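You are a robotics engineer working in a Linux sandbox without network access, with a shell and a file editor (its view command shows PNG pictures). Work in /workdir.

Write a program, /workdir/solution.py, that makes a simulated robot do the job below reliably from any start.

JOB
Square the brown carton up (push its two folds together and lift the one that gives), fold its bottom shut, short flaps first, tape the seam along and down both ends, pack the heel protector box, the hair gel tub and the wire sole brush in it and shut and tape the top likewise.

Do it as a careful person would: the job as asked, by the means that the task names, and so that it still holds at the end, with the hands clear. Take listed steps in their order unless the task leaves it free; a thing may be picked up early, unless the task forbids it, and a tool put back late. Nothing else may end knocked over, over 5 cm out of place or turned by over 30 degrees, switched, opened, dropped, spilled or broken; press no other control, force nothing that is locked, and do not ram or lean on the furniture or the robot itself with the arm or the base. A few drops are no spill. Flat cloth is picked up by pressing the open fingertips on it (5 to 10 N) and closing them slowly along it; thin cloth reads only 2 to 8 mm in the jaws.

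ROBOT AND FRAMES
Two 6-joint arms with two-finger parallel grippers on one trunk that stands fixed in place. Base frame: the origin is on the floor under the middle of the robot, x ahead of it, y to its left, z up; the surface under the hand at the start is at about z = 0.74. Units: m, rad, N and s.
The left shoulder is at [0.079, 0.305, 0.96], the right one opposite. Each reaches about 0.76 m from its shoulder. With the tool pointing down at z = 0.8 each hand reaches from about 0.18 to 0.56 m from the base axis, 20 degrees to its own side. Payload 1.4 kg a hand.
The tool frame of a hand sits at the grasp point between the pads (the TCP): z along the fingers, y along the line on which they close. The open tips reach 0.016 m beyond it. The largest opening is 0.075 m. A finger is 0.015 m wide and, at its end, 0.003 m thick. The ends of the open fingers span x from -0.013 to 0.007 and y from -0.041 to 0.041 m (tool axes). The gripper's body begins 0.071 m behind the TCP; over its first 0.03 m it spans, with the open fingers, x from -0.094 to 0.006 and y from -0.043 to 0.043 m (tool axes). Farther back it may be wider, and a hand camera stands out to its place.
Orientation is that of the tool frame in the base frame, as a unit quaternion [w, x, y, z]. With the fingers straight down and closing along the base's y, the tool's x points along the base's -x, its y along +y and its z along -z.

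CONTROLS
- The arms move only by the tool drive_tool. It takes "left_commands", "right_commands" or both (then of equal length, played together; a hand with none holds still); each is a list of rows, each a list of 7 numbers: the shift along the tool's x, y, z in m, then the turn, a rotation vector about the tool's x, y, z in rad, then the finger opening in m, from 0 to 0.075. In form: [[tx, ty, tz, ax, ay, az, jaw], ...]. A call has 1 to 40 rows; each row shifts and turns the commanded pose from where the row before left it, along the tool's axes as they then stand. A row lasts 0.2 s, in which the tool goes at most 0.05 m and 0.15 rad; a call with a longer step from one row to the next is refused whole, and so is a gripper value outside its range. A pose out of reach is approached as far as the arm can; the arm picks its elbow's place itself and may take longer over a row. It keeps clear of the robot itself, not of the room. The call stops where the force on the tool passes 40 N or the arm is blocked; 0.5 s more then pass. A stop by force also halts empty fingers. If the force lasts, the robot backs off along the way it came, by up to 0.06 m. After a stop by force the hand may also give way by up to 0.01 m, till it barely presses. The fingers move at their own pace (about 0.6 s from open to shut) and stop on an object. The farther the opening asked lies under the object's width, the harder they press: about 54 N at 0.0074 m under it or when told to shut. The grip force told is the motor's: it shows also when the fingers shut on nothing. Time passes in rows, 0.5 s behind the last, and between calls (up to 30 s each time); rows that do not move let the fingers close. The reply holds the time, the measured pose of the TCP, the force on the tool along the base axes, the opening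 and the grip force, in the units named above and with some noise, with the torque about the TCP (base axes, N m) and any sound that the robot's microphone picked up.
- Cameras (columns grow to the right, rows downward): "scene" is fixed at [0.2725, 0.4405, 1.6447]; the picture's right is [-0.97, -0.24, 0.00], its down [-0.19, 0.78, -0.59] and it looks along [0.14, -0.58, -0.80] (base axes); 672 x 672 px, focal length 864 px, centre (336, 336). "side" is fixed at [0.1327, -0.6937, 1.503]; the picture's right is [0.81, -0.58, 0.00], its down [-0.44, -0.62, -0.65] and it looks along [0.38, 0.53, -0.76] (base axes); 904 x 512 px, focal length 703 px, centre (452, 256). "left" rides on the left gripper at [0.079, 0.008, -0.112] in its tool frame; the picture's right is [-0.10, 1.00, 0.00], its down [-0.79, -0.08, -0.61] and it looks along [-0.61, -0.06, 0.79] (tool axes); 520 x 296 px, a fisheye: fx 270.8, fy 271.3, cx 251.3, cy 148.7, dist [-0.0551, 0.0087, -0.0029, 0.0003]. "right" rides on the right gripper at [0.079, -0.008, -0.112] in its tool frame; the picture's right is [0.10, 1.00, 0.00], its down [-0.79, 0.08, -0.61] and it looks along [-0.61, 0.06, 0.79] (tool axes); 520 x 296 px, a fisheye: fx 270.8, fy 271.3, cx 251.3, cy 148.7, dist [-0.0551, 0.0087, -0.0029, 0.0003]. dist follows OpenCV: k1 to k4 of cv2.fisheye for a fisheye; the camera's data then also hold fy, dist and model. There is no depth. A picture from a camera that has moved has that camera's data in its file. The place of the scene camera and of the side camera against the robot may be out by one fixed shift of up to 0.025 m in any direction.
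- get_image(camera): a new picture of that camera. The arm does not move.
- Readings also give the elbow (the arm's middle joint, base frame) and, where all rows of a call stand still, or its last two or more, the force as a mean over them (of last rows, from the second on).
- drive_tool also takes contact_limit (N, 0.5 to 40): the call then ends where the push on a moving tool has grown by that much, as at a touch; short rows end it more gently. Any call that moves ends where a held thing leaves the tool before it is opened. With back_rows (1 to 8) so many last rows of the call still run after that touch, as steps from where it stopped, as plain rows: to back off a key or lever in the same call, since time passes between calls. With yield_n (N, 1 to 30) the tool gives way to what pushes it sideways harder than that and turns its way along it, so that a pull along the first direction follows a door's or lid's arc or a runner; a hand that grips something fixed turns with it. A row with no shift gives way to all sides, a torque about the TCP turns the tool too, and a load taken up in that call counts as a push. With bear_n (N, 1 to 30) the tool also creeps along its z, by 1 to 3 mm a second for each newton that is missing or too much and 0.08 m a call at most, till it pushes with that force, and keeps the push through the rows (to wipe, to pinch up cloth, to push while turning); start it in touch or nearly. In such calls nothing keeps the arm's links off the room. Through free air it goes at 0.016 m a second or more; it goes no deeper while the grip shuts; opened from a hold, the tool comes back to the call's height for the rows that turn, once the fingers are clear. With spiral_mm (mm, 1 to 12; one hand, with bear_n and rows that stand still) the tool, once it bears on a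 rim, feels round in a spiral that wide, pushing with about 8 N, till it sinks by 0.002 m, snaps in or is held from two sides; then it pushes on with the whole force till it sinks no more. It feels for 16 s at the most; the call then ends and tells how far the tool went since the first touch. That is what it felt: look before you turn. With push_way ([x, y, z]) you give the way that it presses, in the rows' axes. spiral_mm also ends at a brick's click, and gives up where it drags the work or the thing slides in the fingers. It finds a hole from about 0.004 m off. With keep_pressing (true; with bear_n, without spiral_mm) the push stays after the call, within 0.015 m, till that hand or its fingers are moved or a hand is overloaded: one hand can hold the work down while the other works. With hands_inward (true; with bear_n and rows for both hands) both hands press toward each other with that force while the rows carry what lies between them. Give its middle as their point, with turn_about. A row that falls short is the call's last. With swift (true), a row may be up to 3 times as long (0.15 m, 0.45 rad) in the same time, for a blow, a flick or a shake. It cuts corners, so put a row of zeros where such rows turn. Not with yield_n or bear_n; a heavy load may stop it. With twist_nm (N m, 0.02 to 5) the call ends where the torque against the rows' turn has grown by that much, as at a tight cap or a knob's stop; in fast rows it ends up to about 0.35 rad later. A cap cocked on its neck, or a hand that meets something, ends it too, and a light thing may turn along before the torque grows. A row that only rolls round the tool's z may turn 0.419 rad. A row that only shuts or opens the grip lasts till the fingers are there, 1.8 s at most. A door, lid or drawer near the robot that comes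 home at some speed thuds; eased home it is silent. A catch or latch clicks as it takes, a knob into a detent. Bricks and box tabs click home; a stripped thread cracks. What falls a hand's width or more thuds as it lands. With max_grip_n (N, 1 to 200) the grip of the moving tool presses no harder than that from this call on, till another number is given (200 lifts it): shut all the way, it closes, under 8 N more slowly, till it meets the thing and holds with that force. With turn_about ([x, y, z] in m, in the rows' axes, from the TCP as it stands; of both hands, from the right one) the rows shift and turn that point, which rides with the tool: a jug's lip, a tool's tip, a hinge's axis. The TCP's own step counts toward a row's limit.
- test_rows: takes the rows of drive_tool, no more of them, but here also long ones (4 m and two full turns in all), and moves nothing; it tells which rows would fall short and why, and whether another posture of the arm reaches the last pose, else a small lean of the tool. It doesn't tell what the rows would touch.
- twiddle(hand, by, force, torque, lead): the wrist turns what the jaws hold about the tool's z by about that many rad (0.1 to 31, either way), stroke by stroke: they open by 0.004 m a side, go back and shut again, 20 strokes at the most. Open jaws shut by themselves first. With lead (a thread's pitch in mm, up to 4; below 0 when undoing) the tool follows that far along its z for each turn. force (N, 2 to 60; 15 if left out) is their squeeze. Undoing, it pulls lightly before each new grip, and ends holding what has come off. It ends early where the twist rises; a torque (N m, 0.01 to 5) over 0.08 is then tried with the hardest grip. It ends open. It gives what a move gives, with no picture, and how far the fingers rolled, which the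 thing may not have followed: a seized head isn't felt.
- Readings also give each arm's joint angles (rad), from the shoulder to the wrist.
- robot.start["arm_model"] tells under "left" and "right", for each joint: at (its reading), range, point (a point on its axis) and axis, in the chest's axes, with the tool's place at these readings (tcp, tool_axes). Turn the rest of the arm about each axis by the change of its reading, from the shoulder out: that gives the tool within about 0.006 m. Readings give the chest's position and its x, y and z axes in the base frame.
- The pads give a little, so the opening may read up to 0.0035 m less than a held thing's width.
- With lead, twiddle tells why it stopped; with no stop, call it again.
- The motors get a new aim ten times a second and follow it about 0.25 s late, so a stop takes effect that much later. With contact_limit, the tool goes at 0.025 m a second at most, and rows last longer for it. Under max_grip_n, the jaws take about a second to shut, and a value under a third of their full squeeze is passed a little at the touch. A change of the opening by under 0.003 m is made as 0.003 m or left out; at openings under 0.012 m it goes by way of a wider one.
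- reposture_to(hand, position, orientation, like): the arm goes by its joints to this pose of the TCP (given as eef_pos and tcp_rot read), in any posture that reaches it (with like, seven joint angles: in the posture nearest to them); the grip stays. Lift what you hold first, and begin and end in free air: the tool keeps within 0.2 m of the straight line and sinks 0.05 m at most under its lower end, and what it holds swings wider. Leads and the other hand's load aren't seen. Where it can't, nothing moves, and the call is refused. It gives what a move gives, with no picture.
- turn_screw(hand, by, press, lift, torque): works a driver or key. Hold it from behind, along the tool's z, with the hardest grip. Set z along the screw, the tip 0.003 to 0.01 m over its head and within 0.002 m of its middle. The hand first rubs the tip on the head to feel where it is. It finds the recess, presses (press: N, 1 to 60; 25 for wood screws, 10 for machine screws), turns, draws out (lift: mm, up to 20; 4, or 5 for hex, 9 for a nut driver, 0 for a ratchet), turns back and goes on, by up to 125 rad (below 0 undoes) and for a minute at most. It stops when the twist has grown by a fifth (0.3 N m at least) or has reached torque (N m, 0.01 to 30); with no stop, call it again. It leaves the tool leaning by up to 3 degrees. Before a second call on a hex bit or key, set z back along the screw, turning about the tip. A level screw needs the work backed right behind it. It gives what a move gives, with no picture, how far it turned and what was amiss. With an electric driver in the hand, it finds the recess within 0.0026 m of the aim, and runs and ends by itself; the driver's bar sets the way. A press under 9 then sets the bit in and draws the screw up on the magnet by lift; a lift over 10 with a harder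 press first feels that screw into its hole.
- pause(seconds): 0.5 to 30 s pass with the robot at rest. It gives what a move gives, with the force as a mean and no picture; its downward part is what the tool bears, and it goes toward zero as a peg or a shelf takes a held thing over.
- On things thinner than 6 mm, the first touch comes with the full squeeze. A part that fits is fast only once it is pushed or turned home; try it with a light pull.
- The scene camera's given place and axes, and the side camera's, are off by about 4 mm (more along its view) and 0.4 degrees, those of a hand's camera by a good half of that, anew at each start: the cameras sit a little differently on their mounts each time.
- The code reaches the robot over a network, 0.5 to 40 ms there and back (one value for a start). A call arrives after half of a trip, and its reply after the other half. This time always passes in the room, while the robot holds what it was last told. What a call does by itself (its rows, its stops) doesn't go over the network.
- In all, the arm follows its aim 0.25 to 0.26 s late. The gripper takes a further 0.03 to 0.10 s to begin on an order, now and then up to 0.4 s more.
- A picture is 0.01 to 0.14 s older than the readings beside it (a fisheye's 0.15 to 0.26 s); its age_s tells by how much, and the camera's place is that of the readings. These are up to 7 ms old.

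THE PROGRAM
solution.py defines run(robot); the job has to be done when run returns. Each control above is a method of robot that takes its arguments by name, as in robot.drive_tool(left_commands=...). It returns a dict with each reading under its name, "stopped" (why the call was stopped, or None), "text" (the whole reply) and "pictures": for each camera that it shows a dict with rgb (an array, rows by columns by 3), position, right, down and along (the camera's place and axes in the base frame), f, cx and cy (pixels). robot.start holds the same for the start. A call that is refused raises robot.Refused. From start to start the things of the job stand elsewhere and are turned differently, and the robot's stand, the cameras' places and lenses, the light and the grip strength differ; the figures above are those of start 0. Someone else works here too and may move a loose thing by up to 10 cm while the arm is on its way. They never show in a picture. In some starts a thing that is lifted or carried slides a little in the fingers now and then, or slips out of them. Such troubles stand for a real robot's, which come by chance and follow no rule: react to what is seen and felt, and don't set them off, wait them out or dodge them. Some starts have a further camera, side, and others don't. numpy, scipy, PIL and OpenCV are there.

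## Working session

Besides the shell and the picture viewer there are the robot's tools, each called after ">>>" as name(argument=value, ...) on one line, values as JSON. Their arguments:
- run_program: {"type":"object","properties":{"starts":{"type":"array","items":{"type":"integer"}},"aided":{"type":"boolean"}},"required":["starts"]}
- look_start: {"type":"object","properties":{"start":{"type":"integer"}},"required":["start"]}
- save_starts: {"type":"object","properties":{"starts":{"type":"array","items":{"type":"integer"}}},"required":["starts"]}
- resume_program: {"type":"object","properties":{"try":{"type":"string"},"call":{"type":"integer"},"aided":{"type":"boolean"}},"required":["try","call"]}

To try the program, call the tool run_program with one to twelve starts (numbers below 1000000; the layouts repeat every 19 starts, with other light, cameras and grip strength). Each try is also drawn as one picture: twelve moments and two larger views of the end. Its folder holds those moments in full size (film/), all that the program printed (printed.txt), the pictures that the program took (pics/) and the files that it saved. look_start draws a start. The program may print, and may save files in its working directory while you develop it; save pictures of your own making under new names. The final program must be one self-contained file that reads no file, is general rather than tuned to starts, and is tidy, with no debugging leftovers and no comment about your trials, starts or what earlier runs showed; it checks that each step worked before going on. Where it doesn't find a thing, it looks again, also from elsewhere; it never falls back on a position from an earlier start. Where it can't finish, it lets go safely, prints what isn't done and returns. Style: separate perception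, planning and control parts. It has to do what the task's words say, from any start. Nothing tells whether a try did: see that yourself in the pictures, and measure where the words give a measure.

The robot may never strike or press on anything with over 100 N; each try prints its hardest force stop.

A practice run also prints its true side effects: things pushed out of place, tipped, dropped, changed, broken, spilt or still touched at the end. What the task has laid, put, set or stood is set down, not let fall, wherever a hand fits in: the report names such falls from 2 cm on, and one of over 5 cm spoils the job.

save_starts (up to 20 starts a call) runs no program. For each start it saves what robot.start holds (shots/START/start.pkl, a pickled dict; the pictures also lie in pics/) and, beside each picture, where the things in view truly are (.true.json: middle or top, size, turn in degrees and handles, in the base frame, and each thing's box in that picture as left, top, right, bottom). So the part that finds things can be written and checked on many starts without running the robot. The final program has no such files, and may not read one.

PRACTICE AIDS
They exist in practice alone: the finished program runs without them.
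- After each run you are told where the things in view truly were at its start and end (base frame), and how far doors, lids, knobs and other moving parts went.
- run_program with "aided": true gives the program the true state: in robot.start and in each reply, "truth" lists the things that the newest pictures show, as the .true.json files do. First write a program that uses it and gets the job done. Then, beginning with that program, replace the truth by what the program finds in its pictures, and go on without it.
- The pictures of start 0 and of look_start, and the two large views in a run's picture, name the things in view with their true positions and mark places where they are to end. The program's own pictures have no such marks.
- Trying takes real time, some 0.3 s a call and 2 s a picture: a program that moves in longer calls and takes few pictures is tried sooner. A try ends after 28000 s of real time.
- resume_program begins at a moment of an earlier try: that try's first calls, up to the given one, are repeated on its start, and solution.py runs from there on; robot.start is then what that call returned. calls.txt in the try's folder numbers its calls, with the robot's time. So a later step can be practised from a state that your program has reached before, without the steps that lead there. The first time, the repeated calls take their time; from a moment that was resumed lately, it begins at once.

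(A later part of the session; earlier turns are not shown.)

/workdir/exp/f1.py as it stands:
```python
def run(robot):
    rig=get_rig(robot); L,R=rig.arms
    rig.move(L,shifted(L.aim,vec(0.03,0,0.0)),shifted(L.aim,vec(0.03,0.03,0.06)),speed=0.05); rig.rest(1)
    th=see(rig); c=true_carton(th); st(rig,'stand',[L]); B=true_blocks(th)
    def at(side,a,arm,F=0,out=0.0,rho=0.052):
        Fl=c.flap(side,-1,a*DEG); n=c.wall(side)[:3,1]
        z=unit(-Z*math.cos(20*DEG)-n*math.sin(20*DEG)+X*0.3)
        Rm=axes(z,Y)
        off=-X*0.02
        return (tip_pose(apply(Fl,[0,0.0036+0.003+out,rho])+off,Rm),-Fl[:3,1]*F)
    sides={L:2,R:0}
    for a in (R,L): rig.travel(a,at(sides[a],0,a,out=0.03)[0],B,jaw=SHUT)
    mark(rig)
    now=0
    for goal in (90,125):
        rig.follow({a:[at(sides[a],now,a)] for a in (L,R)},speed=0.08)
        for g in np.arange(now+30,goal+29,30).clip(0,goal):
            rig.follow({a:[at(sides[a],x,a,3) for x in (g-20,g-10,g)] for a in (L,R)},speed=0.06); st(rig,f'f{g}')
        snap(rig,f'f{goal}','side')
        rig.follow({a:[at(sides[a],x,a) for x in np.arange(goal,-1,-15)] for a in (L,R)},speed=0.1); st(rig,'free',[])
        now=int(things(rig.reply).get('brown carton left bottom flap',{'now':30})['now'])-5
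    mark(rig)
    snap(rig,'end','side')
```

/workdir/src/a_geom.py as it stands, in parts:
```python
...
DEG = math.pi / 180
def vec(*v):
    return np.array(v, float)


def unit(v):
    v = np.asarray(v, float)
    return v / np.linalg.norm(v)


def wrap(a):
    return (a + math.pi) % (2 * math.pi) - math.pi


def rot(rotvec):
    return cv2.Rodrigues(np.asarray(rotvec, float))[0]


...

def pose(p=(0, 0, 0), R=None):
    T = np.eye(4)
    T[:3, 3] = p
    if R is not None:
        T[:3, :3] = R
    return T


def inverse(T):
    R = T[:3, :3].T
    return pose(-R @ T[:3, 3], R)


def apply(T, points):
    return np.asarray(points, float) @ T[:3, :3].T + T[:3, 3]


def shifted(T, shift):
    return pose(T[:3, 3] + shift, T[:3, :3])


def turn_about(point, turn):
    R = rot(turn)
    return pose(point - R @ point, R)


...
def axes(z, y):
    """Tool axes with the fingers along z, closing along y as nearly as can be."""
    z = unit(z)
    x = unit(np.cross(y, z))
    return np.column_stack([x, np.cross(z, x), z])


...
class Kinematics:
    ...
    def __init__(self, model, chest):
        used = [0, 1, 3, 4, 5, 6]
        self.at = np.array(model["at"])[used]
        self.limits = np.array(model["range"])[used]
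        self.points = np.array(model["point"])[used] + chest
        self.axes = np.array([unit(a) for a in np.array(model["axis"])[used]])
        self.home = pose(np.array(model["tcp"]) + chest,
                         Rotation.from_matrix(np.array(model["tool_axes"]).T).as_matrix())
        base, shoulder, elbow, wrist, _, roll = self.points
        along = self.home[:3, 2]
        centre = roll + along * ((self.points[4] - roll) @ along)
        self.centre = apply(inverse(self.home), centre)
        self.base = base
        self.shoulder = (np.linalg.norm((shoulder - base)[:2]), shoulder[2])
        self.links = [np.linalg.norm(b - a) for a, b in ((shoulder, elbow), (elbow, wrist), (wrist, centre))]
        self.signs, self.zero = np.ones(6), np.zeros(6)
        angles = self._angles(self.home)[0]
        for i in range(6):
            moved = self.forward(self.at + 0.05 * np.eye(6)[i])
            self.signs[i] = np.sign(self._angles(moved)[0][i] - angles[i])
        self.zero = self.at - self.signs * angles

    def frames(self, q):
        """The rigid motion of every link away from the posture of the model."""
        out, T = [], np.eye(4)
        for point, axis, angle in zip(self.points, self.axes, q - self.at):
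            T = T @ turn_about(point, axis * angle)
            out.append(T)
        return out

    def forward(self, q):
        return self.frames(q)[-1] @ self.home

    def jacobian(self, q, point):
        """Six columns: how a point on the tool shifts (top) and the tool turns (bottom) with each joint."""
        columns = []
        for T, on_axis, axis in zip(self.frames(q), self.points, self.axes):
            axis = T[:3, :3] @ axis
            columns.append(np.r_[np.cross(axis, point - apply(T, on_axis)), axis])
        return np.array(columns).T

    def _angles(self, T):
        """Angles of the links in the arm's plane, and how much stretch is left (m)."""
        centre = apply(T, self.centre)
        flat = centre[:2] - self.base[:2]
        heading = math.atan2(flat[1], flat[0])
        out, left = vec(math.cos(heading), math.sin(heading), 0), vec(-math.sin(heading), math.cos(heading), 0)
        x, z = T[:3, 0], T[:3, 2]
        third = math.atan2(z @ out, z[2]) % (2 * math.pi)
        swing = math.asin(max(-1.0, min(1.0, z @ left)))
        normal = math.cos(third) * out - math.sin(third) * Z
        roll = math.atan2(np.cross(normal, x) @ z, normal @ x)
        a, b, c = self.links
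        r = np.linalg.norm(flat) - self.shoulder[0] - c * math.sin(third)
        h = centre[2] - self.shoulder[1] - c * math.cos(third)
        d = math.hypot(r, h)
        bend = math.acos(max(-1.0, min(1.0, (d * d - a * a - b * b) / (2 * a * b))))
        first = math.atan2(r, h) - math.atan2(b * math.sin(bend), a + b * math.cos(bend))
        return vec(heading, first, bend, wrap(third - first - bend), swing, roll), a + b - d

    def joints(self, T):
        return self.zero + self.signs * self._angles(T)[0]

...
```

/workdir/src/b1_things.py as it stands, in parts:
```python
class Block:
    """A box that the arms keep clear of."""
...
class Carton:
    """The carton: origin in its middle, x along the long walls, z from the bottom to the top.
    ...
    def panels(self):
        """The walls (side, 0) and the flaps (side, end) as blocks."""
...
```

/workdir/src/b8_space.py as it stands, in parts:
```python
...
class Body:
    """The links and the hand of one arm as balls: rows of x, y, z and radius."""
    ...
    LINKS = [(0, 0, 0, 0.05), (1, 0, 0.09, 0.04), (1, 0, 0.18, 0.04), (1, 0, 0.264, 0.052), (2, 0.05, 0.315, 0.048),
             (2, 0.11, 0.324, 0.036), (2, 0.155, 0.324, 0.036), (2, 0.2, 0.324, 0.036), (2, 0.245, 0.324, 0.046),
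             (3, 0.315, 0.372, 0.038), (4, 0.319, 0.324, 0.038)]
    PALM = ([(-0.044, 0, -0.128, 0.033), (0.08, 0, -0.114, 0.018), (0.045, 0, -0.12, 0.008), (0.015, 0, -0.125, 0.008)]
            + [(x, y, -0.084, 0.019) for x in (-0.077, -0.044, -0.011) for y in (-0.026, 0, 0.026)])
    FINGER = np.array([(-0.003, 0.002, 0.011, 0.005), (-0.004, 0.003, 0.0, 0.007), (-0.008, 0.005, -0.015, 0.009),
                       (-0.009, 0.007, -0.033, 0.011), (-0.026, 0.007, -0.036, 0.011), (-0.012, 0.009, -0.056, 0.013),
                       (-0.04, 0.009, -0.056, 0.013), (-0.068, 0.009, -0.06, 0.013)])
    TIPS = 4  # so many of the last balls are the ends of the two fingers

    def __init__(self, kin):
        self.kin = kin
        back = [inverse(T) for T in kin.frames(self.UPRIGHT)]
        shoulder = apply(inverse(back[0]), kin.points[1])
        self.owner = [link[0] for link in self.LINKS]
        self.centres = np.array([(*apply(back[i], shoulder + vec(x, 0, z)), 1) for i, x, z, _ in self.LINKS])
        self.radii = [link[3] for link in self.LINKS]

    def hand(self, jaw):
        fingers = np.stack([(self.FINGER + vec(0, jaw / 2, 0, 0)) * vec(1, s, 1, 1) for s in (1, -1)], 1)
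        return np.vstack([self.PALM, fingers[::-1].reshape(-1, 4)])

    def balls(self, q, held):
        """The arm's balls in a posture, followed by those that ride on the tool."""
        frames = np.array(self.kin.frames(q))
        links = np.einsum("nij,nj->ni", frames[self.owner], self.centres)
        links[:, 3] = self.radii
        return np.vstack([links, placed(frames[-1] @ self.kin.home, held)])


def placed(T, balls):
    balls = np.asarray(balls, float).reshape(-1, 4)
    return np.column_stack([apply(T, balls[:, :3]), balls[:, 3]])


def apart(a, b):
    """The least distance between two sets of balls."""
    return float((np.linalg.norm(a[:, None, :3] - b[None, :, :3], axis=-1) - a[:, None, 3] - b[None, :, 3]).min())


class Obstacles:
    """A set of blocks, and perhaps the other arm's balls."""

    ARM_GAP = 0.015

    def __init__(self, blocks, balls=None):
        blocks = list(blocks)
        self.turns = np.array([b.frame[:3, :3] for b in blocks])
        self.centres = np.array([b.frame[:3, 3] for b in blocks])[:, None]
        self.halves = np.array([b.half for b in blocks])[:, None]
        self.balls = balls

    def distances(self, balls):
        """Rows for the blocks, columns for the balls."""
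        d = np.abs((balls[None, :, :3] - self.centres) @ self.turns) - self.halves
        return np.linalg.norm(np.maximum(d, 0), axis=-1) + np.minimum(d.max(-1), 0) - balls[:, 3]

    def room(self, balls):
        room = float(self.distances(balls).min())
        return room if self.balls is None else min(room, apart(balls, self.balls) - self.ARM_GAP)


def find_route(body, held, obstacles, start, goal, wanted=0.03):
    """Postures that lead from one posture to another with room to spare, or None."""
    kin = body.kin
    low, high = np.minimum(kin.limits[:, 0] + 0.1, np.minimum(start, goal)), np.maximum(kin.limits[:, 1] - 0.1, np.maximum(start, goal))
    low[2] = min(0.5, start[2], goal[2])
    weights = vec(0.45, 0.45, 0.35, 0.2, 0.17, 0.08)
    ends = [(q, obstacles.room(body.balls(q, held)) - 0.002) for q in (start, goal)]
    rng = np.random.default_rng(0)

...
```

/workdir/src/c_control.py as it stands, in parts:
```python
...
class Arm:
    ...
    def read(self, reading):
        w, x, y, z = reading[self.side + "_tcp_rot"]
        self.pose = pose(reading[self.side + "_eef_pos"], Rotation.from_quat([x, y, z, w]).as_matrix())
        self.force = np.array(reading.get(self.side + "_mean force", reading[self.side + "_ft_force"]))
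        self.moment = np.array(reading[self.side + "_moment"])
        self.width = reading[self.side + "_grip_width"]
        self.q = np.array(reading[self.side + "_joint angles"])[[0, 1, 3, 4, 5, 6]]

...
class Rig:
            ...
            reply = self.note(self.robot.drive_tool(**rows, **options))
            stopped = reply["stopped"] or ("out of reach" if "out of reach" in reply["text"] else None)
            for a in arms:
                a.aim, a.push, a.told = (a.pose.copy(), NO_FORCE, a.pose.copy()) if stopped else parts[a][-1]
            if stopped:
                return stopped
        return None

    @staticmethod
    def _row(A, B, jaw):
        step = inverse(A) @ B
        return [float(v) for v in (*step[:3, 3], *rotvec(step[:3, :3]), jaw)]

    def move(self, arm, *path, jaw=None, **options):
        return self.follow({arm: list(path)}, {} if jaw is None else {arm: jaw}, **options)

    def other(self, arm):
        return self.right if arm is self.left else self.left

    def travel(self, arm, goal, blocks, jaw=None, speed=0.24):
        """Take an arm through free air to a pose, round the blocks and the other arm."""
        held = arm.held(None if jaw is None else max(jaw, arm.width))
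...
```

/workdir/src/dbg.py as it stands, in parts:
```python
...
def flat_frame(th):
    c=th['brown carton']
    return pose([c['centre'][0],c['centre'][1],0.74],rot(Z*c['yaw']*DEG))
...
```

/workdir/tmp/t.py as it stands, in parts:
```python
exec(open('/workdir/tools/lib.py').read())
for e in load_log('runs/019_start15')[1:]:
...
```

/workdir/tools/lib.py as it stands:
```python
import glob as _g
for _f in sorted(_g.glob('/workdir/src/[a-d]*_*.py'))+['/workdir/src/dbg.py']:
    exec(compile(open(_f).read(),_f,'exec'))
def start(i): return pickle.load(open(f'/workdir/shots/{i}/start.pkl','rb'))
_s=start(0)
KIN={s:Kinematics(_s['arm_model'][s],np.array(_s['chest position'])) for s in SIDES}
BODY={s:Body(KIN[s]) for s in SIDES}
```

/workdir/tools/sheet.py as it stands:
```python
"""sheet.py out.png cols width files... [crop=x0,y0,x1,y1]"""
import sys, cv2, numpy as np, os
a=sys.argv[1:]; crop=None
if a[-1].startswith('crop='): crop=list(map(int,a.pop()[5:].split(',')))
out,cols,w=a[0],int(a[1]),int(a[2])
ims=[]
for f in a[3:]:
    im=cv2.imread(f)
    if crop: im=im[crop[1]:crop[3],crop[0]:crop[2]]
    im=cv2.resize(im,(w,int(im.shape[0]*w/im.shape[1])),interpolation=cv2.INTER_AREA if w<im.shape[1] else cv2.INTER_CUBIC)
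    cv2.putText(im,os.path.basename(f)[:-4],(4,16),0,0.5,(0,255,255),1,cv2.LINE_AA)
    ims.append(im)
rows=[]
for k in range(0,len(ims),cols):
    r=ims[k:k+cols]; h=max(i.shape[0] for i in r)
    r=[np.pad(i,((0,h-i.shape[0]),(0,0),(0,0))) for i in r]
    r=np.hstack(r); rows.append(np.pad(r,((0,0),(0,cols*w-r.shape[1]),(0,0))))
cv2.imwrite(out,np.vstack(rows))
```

```bash
cd /workdir && ls tmp | head -50; python3 tools/sheet.py tmp/a.png 2 800 runs/023_start15/s001_long_side.png runs/023_start15/s002_long_scene.png; cat runs/023_start15/printed.txt
```

```text
a.png
b1.png
b2.png
gun.png
leaf.png
ov0.png
ov1.png
ov2.png
ov3.png
s.png
side.png
t.py
resume at [150.9      0.4397  -0.0439   0.9842   0.4981  -0.1725   0.9826] nearest 0.00026457513110644565
!!MARGIN left -0.426
   TEXT left hand out of reach, approached as far as the arm can: row 5 (row 5: the arm can't take that pose from this posture; short by 0.027 m and 0.017 rad)
!!MARGIN left -0.269
   TEXT left hand out of reach, approached as far as the arm can: row 1 (row 1: the arm can't take that pose from this posture; short by 0.007 m and 0.017 rad)
!!MARGIN left -0.222
   TEXT left hand out of reach, approached as far as the arm can: row 1 (row 1: the arm can't take that pose from this posture; short by 0.006 m and 0.017 rad)
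[l30] L(540 -31 961) lag(0 0 0) F(-2 2 2) R(416 -158 968) lag(0 0 0) F(-2 -0 -0) box(487 -100 854) yaw-66 up(-0 -0 -100)|W 87 87|b 81 78 -1 -1|t -0 0 1 0  
!!MARGIN left -0.026
[l60] L(512 -43 951) lag(15 28 3) F(14 2 11) R(459 -156 947) lag(-10 -23 -1) F(-1 -5 10) box(510 -111 854) yaw-41 up(0 0 -100)|W 89 89|b 82 78 19 14|t -0 0 -0 1  
[l90] L(521 -37 926) lag(33 37 7) F(-2 10 7) R(458 -155 936) lag(-21 -26 17) F(-1 -7 17) box(511 -109 854) yaw-40 up(0 0 -100)|W 89 89|b 82 79 21 16|t -0 0 -2 3  
apart 0.06436483371773402
!!MARGIN left -0.267
   TEXT left hand out of reach, approached as far as the arm can: row 7 (row 7: the arm can't take that pose from this posture; short by 0.005 m and 0.0 rad)
[free] box(506 -108 867) yaw-41 up(2 8 -100)|W 89 89|b 82 78 16 9|t -0 0 -1 1  
MARK  t 164.3 call 64
```

View /workdir/tmp/a.png

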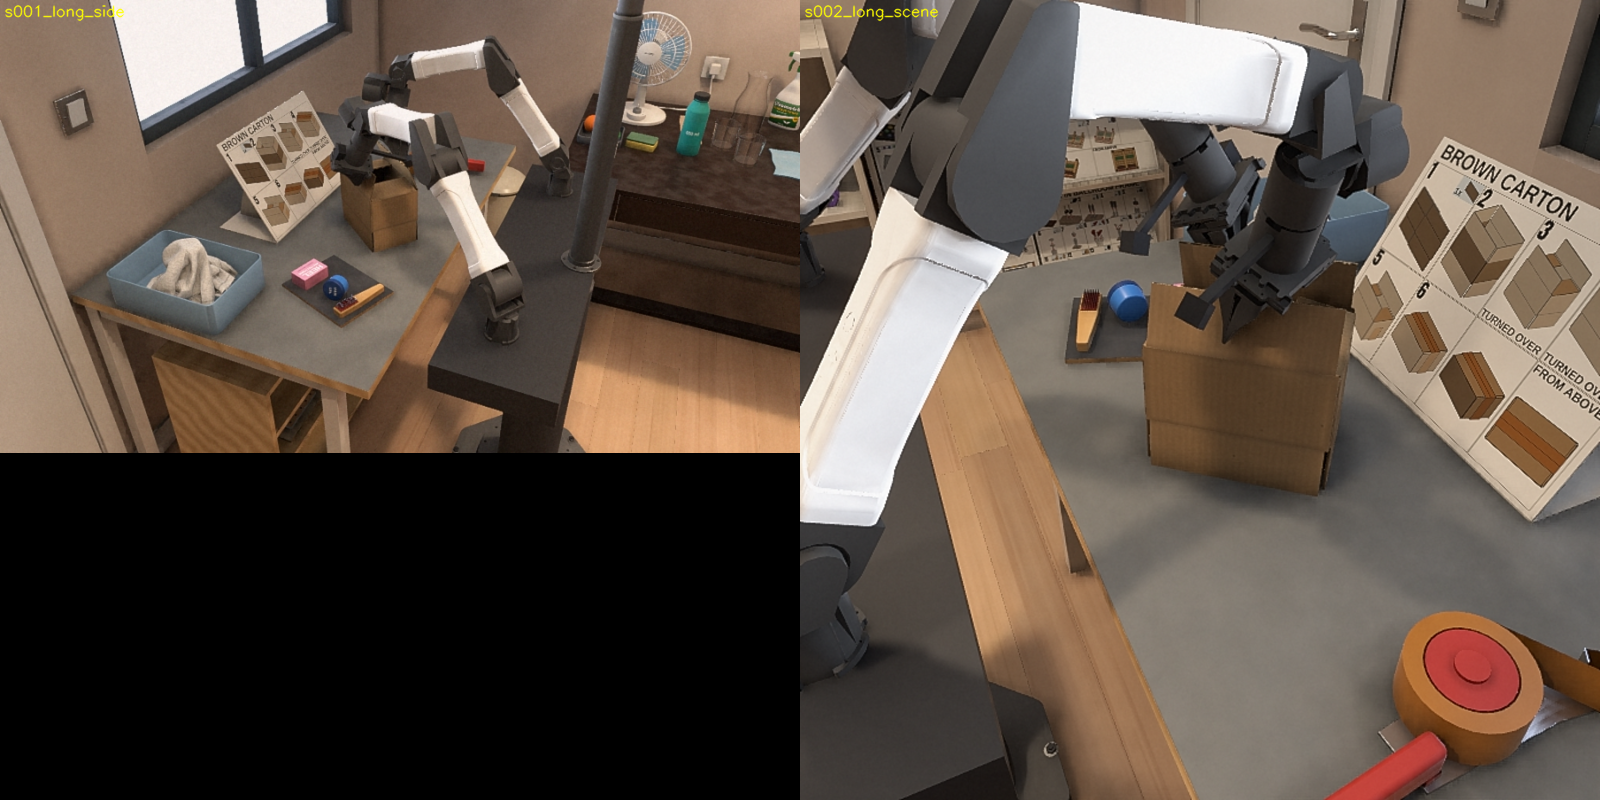

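```bash
cd /workdir && ls shots/0/pics && cat > tools/layouts.py <<'E'
exec(open('/workdir/tools/lib.py').read())
import glob
def truth(i):
    th={}
    for f in sorted(glob.glob(f'/workdir/shots/{i}/pics/*.true.json')):
        d=json.load(open(f)); d=d.get('things',d) if isinstance(d,dict) else d
        th.update({t['name']:t for t in d})
    return th
if __name__=='__main__':
    S=300; tiles=[]
    for i in range(19):
        th=truth(i); im=np.full((230,400,3),255,np.uint8)
        px=lambda p:(int(150-p[1]*S+0),int(225-(p[0]-0.2)*S))
        def rect(c,s,yaw,col):
            R=rot(Z*yaw*DEG)[:2,:2]; P=[px(np.array(c[:2])+R@(np.array(k)*s[:2]/2)) for k in ((1,1),(1,-1),(-1,-1),(-1,1))]
            cv2.polylines(im,[np.array(P)],True,col,1,cv2.LINE_AA)
        for x in (0.25,0.4,0.6): cv2.line(im,px((x,0.5)),px((x,-0.9)),(220,220,220))
        for y in (0.3,0,-0.3): cv2.line(im,px((0.2,y)),px((0.9,y)),(220,220,220))
        for n,t in th.items():
            if n=='brown carton':
                F=flat_frame(th); rect(apply(F,[0.065,0,0]),np.array([0.33,0.228]),t['yaw'],(0,90,160)); cv2.circle(im,px(apply(F,[0,-0.08,0])),3,(0,90,160),-1)
            elif not n.startswith('brown') and 'size' in t: rect(t['centre'],np.array(t['size']),t['yaw'],(0,0,200) if 'gun' in n else (0,0,0))
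        cv2.putText(im,str(i),(4,16),0,0.6,(0,0,0),1); cv2.rectangle(im,(0,0),(399,229),(0,0,0)); tiles.append(im)
        if i<2: print([(n,t.get('size')) for n,t in th.items() if not n.startswith('brown')])
    tiles.append(tiles[0]*0)
    cv2.imwrite('/workdir/tmp/a.png',np.vstack([np.hstack(tiles[k:k+4]) for k in range(0,20,4)]))
E
python3 tools/layouts.py
```

```text
000_left.json
000_left.png
000_left.true.json
000_right.json
000_right.png
000_right.true.json
000_scene.json
000_scene.png
000_scene.true.json
000_side.json
000_side.png
000_side.true.json
[('heel protector box', [0.075, 0.05, 0.032]), ('hair gel tub', [0.054, 0.054, 0.037]), ('wire sole brush', [0.14, 0.03, 0.026]), ('red tape gun', [0.307, 0.125, 0.058]), ('goods board', [0.17, 0.22, 0.008]), ('carton leaflet', [0.42, 0.193, 0.265])]
[('heel protector box', [0.075, 0.05, 0.032]), ('hair gel tub', [0.054, 0.054, 0.037]), ('wire sole brush', [0.14, 0.03, 0.026]), ('goods board', [0.17, 0.22, 0.008])]
```

View /workdir/tmp/a.png

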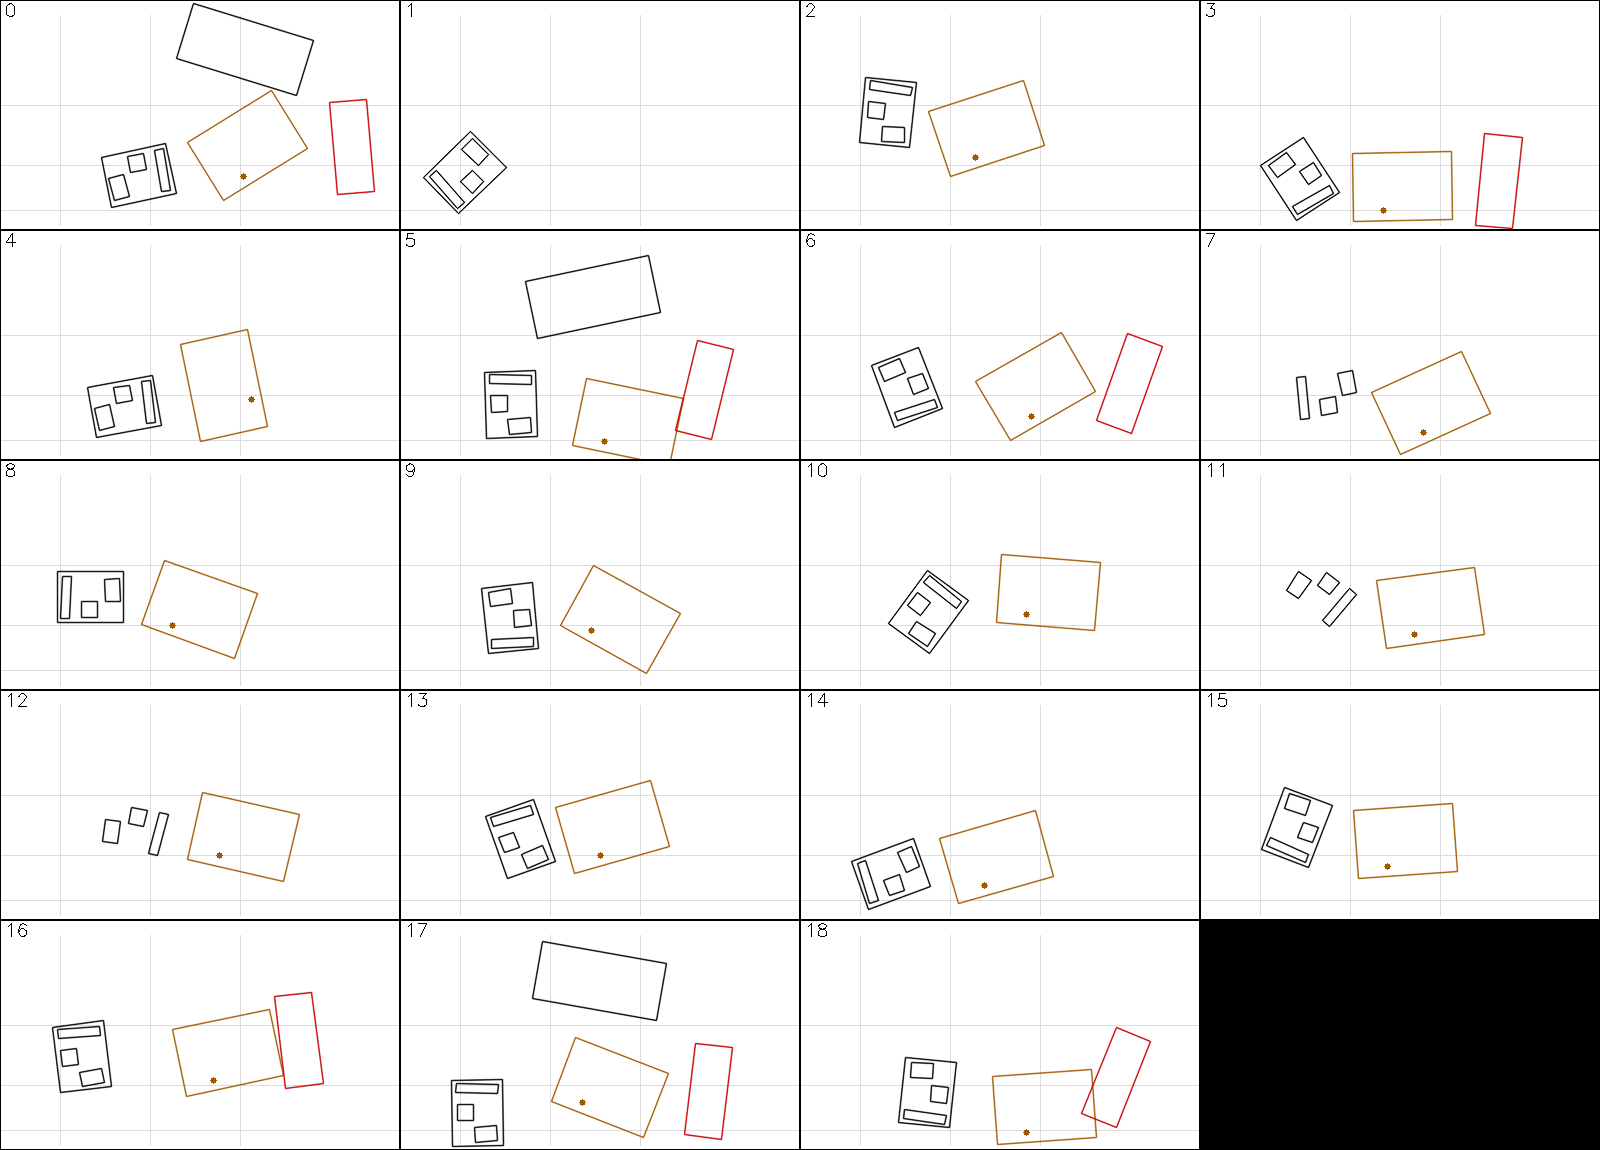

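```bash
cd /workdir && python3 - <<'E'
import re
s=open('src/a_geom.py').read()
s=s.replace('''def rot(rotvec):
    return cv2.Rodrigues(np.asarray(rotvec, float))[0]
''','''def rot(turn):
    """The matrix of a rotation vector, or a stack of them."""
    turn = np.asarray(turn, float)
    if turn.ndim == 1:
        return cv2.Rodrigues(turn)[0]
    return Rotation.from_rotvec(turn.reshape(-1, 3)).as_matrix().reshape(*turn.shape, 3)
''')
s=s.replace('''    return v / np.linalg.norm(v)
''','''    return v / np.linalg.norm(v, axis=-1, keepdims=True)
''')
s=s.replace('''def pose(p=(0, 0, 0), R=None):
    T = np.eye(4)
    T[:3, 3] = p
    if R is not None:
        T[:3, :3] = R
    return T


def inverse(T):
    R = T[:3, :3].T
    return pose(-R @ T[:3, 3], R)


def apply(T, points):
    return np.asarray(points, float) @ T[:3, :3].T + T[:3, 3]


def shifted(T, shift):
    return pose(T[:3, 3] + shift, T[:3, :3])


def turn_about(point, turn):
    R = rot(turn)
    return pose(point - R @ point, R)
''','''def pose(p=(0, 0, 0), R=np.eye(3)):
    p = np.asarray(p, float)
    T = np.zeros(np.broadcast_shapes(p.shape[:-1], R.shape[:-2]) + (4, 4))
    T[..., :3, :3], T[..., :3, 3], T[..., 3, 3] = R, p, 1
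    return T


def inverse(T):
    R = np.swapaxes(T[..., :3, :3], -1, -2)
    return pose(-(R @ T[..., :3, 3:])[..., 0], R)


def apply(T, points):
    """Points moved by a pose; a stack of poses gives a stack of results."""
    points = np.asarray(points, float)
    shift = T[..., :3, 3] if points.ndim == 1 else T[..., None, :3, 3]
    return points @ np.swapaxes(T[..., :3, :3], -1, -2) + shift


def shifted(T, shift):
    return pose(T[..., :3, 3] + shift, T[..., :3, :3])


def turn_about(point, turn):
    R = rot(turn)
    return pose(point - R @ point, R)
''')
s=s.replace("    return np.column_stack([x, np.cross(z, x), z])","    return np.stack(np.broadcast_arrays(x, np.cross(z, x), z), -1)")
a=s.index('    def frames(self, q):')
s=s[:a]+'''    def frames(self, q):
        """The rigid motion of every link away from the posture of the model."""
        turns = (q - self.at)[..., None, None]
        steps = np.eye(4) + np.sin(turns) * self.twists + (1 - np.cos(turns)) * (self.twists @ self.twists)
        for i in range(1, 6):
            steps[..., i, :, :] = steps[..., i - 1, :, :] @ steps[..., i, :, :]
        return steps

    def forward(self, q):
        return self.frames(q)[..., -1, :, :] @ self.home

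    def jacobian(self, q, point):
        """Six columns: how a point on the tool shifts (top) and the tool turns (bottom) with each joint."""
        frames = self.frames(q)
        axis = (frames[..., :3, :3] @ self.axes[:, :, None])[..., 0]
        on_axis = (frames[..., :3, :3] @ self.points[:, :, None])[..., 0] + frames[..., :3, 3]
        return np.swapaxes(np.concatenate([np.cross(axis, point[..., None, :] - on_axis), axis], -1), -1, -2)

    def _angles(self, T):
        """Angles of the links in the arm's plane, and how much stretch is left (m)."""
        centre = apply(T, self.centre) - self.base * vec(1, 1, 0)
        heading = np.arctan2(centre[..., 1], centre[..., 0])
        local = rot(-heading[..., None] * Z) @ T[..., :3, :3]
        x, z = local[..., 0], local[..., 2]
        third = np.arctan2(z[..., 0], z[..., 2]) % (2 * math.pi)
        swing = np.arcsin(np.clip(z[..., 1], -1, 1))
        normal = np.cos(third)[..., None] * X - np.sin(third)[..., None] * Z
        roll = np.arctan2((np.cross(normal, x) * z).sum(-1), (normal * x).sum(-1))
        a, b, c = self.links
        r = np.hypot(centre[..., 0], centre[..., 1]) - self.shoulder[0] - c * np.sin(third)
        h = centre[..., 2] - self.shoulder[1] - c * np.cos(third)
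        d = np.hypot(r, h)
        bend = np.arccos(np.clip((d * d - a * a - b * b) / (2 * a * b), -1, 1))
        first = np.arctan2(r, h) - np.arctan2(b * np.sin(bend), a + b * np.cos(bend))
        return np.stack([heading, first, bend, wrap(third - first - bend), swing, roll], -1), a + b - d

    def joints(self, T):
        return self.zero + self.signs * self._angles(T)[0]

    def margin(self, T):
        """How far (rad) the arm is from its nearest limit at a tool pose; below 0 it is out of reach."""
        angles, stretch = self._angles(T)
        q = self.zero + self.signs * angles
        return np.minimum(np.minimum(q - self.limits[:, 0], self.limits[:, 1] - q).min(-1), 12 * (stretch - 0.004))
'''
s=s.replace('''        self.home = pose(np.array(model["tcp"])''','''        self.twists = np.zeros((6, 4, 4))
        self.twists[:, :3, :3] = np.cross(np.eye(3), self.axes[:, None])
        self.twists[:, :3, 3] = np.cross(self.points, self.axes)
        self.home = pose(np.array(model["tcp"])''')
open('src/a_geom.py','w').write(s)

s=open('src/b8_space.py').read()
a=s.index('    def balls(self, q, held):'); b=s.index('def find_route')
s=s[:a]+'''    def balls(self, q, held):
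        """The arm's balls in a posture, followed by those that ride on the tool."""
        frames = self.kin.frames(q)
        links = (frames[..., self.owner, :, :] @ self.centres[:, :, None])[..., 0]
        links[..., 3] = self.radii
        return np.concatenate([links, placed(frames[..., -1, :, :] @ self.kin.home, held)], -2)


def placed(T, balls):
    balls = np.asarray(balls, float).reshape(-1, 4)
    centres = apply(T, balls[:, :3])
    return np.concatenate([centres, np.broadcast_to(balls[:, 3:], centres.shape[:-1] + (1,))], -1)


def apart(a, b):
    """The least distance between two sets of balls."""
    p, q = a[..., :3], b[..., :3]
    squares = (p * p).sum(-1)[..., None] + (q * q).sum(-1)[..., None, :] - 2 * p @ np.swapaxes(q, -1, -2)
    return (np.sqrt(np.maximum(squares, 0)) - a[..., :, None, 3] - b[..., None, :, 3]).min((-1, -2))


class Obstacles:
    """Blocks to keep clear of, blocks that the fingertips may touch, and perhaps the other arm's balls."""

    ARM_GAP = 0.015

    def __init__(self, blocks, balls=None, touched=()):
        self.count = len(blocks)
        blocks = [*blocks, *touched]
        back = inverse(np.array([b.frame for b in blocks]))
        self.turns, self.shifts = back[:, :3, :3].reshape(-1, 3).T, back[:, :3, 3].ravel()
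        self.halves = np.array([b.half for b in blocks]).ravel()
        self.balls = balls

    def distances(self, balls):
        """Rows for the balls, columns for the blocks."""
        d = np.abs(balls[..., :3] @ self.turns + self.shifts) - self.halves
        x, y, z = d[..., 0::3], d[..., 1::3], d[..., 2::3]
        outside = np.sqrt(np.maximum(x, 0) ** 2 + np.maximum(y, 0) ** 2 + np.maximum(z, 0) ** 2)
        d = outside + np.minimum(np.maximum(np.maximum(x, y), z), 0) - balls[..., 3:]
        d[..., self.count:] += Body.leeway(balls.shape[-2])[:, None]
        return d

    def room(self, balls):
        room = self.distances(balls).min((-1, -2))
        return room if self.balls is None else np.minimum(room, apart(balls, self.balls) - self.ARM_GAP)


'''+s[b:]
s=s.replace('''    TIPS = 4  # so many of the last balls are the ends of the two fingers
''','')
s=s.replace('''    def hand(self, jaw):''','''    @staticmethod
    def leeway(count):
        """What each ball is forgiven toward a thing that the fingertips touch; they are the last balls."""
        return np.r_[np.zeros(count - 8), np.repeat([0.004, 0.012, 1.0, 1.0], 2)]

    def hand(self, jaw):''')
open('src/b8_space.py','w').write(s)
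E
cat > tmp/t.py <<'E'
exec(open('/workdir/tools/lib.py').read())
import time
k=KIN['left']; b=BODY['left']
rng=np.random.default_rng(0)
q=rng.uniform(k.limits[:,0],k.limits[:,1],(5000,6)); q[:,2]=np.abs(q[:,2])
t=time.time(); T=k.forward(q); q2=k.joints(T); m=k.margin(T); print(time.time()-t, np.median(np.abs(q2-q).max(1)), k.limits/DEG)
print(k.forward(k.at)[:3,3], k.jacobian(k.at,k.home[:3,3]).round(3), k.margin(k.home))
c=Carton(pose([.4,0,.85])); O=Obstacles([Block(pose([0.75,0,0.69]),(1.0,2.4,0.1))],BODY['right'].balls(KIN['right'].at,b.hand(0)),list(c.panels().values()))
t=time.time(); B=b.balls(q,b.hand(0)); print(time.time()-t); r=O.room(B); print(time.time()-t,B.shape)
t=time.time()
for i in range(200): O.room(b.balls(q[i],b.hand(0)))
print((time.time()-t)/200, r[199], O.room(b.balls(q[199],b.hand(0))))
E
python3 tmp/t.py
```

```text
0.02801060676574707 0.0005662592751353168 [[-148.0002  173.    ]
 [ -88.      118.0001]
 [   2.0002  175.0002]
 [ -88.       88.    ]
 [   2.0002  178.0002]
 [-118.0001  118.0001]]
[0.3081 0.3737 0.9505] [[ 0.074 -0.009 -0.264 -0.233 -0.039  0.   ]
 [-0.248 -0.002 -0.064 -0.057  0.161 -0.044]
 [ 0.    -0.238 -0.207  0.043  0.013 -0.001]
 [ 0.    -0.238 -0.238 -0.238  0.971  0.006]
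 [ 0.     0.971  0.971  0.971  0.238 -0.012]
 [-1.     0.     0.     0.    -0.003  1.   ]] 0.32689999999999997
0.030614614486694336
0.34421610832214355 (5000, 40, 4)
0.00012089729309082031 0.24598008516395098 0.24598008516395098
```

```bash
cd /workdir && python3 tools/sheet.py tmp/a.png 2 700 tmp/gun.png tmp/leaf.png; ls runs/012_start15 runs/013_start15 runs/014_start15 | grep png
```

```text
film.png
s001_nat_right.png
s002_rev_right.png
s003_hang_scene.png
s004_hang_right.png
s005_hang_side.png
film.png
s001_above_left.png
s002_above_scene.png
s003_drawn_left.png
s004_drawn_scene.png
s005_tilt_left.png
s006_tilt_scene.png
s007_up_left.png
s008_up_scene.png
film.png
s001_drawn_scene.png
s002_tilt_scene.png
s003_up_scene.png
```

View /workdir/tmp/a.png

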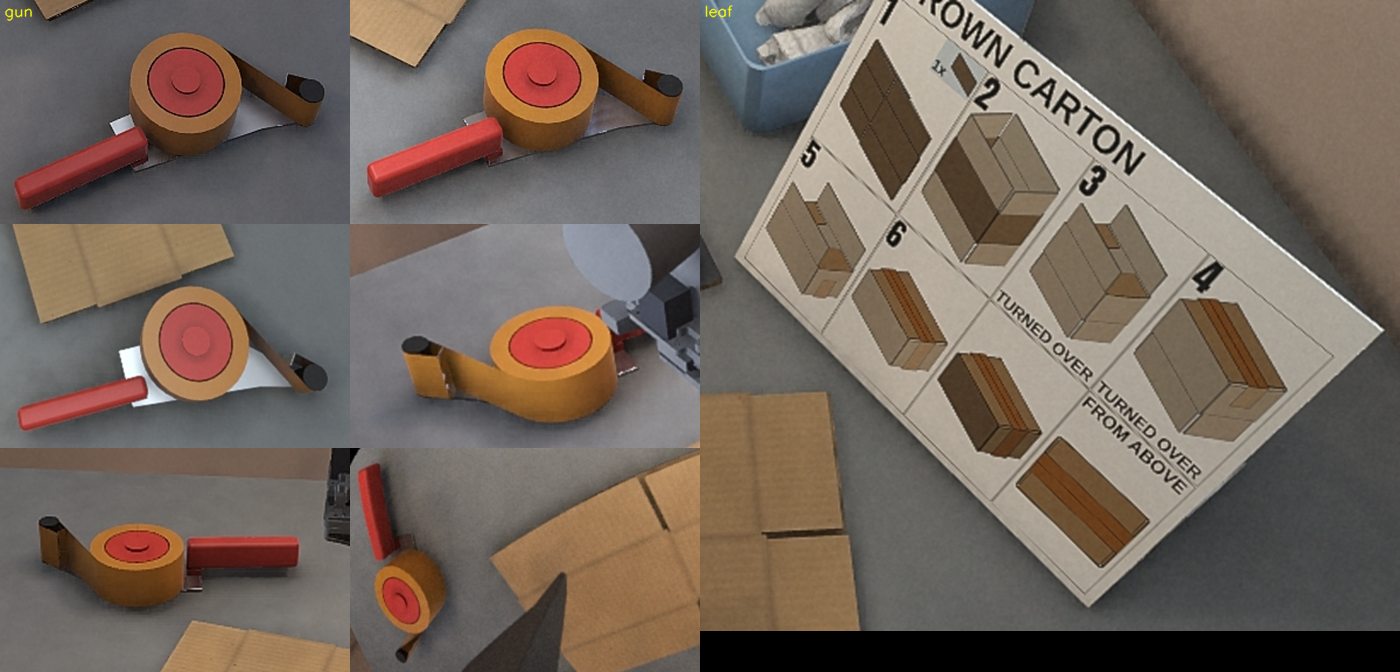

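```bash
cd /workdir && cat > tmp/t.py <<'E'
__name__='x'
exec(open('/workdir/tools/layouts.py').read())
from collections import defaultdict
D=defaultdict(list)
for i in range(19):
    th=truth(i)
    for n,t in th.items():
        if 'flap' in n:
            k='short' if ('left' in n or 'right' in n) else 'long'
            d=np.array(t['centre'])-t['pivot']; D[k].append(np.linalg.norm(d[:2]))
            o=th.get(n.replace('top','bottom'))
            if 'top' in n and o: D[k+'hinge'].append(np.linalg.norm(np.array(t['pivot'])-o['pivot'])); D[k+'cc'].append(np.linalg.norm(np.array(t['centre'])-o['centre']))
for k,v in D.items(): print(k,len(v),np.mean(v).round(5),np.std(v).round(5))
E
python3 tmp/t.py
```

```text
long 76 0.03308 0.00034
short 55 0.03317 0.0004
shorthinge 24 0.08859 0.0005
shortcc 24 0.15491 0.00042
longhinge 38 0.09637 0.0004
longcc 38 0.16253 0.00032
```

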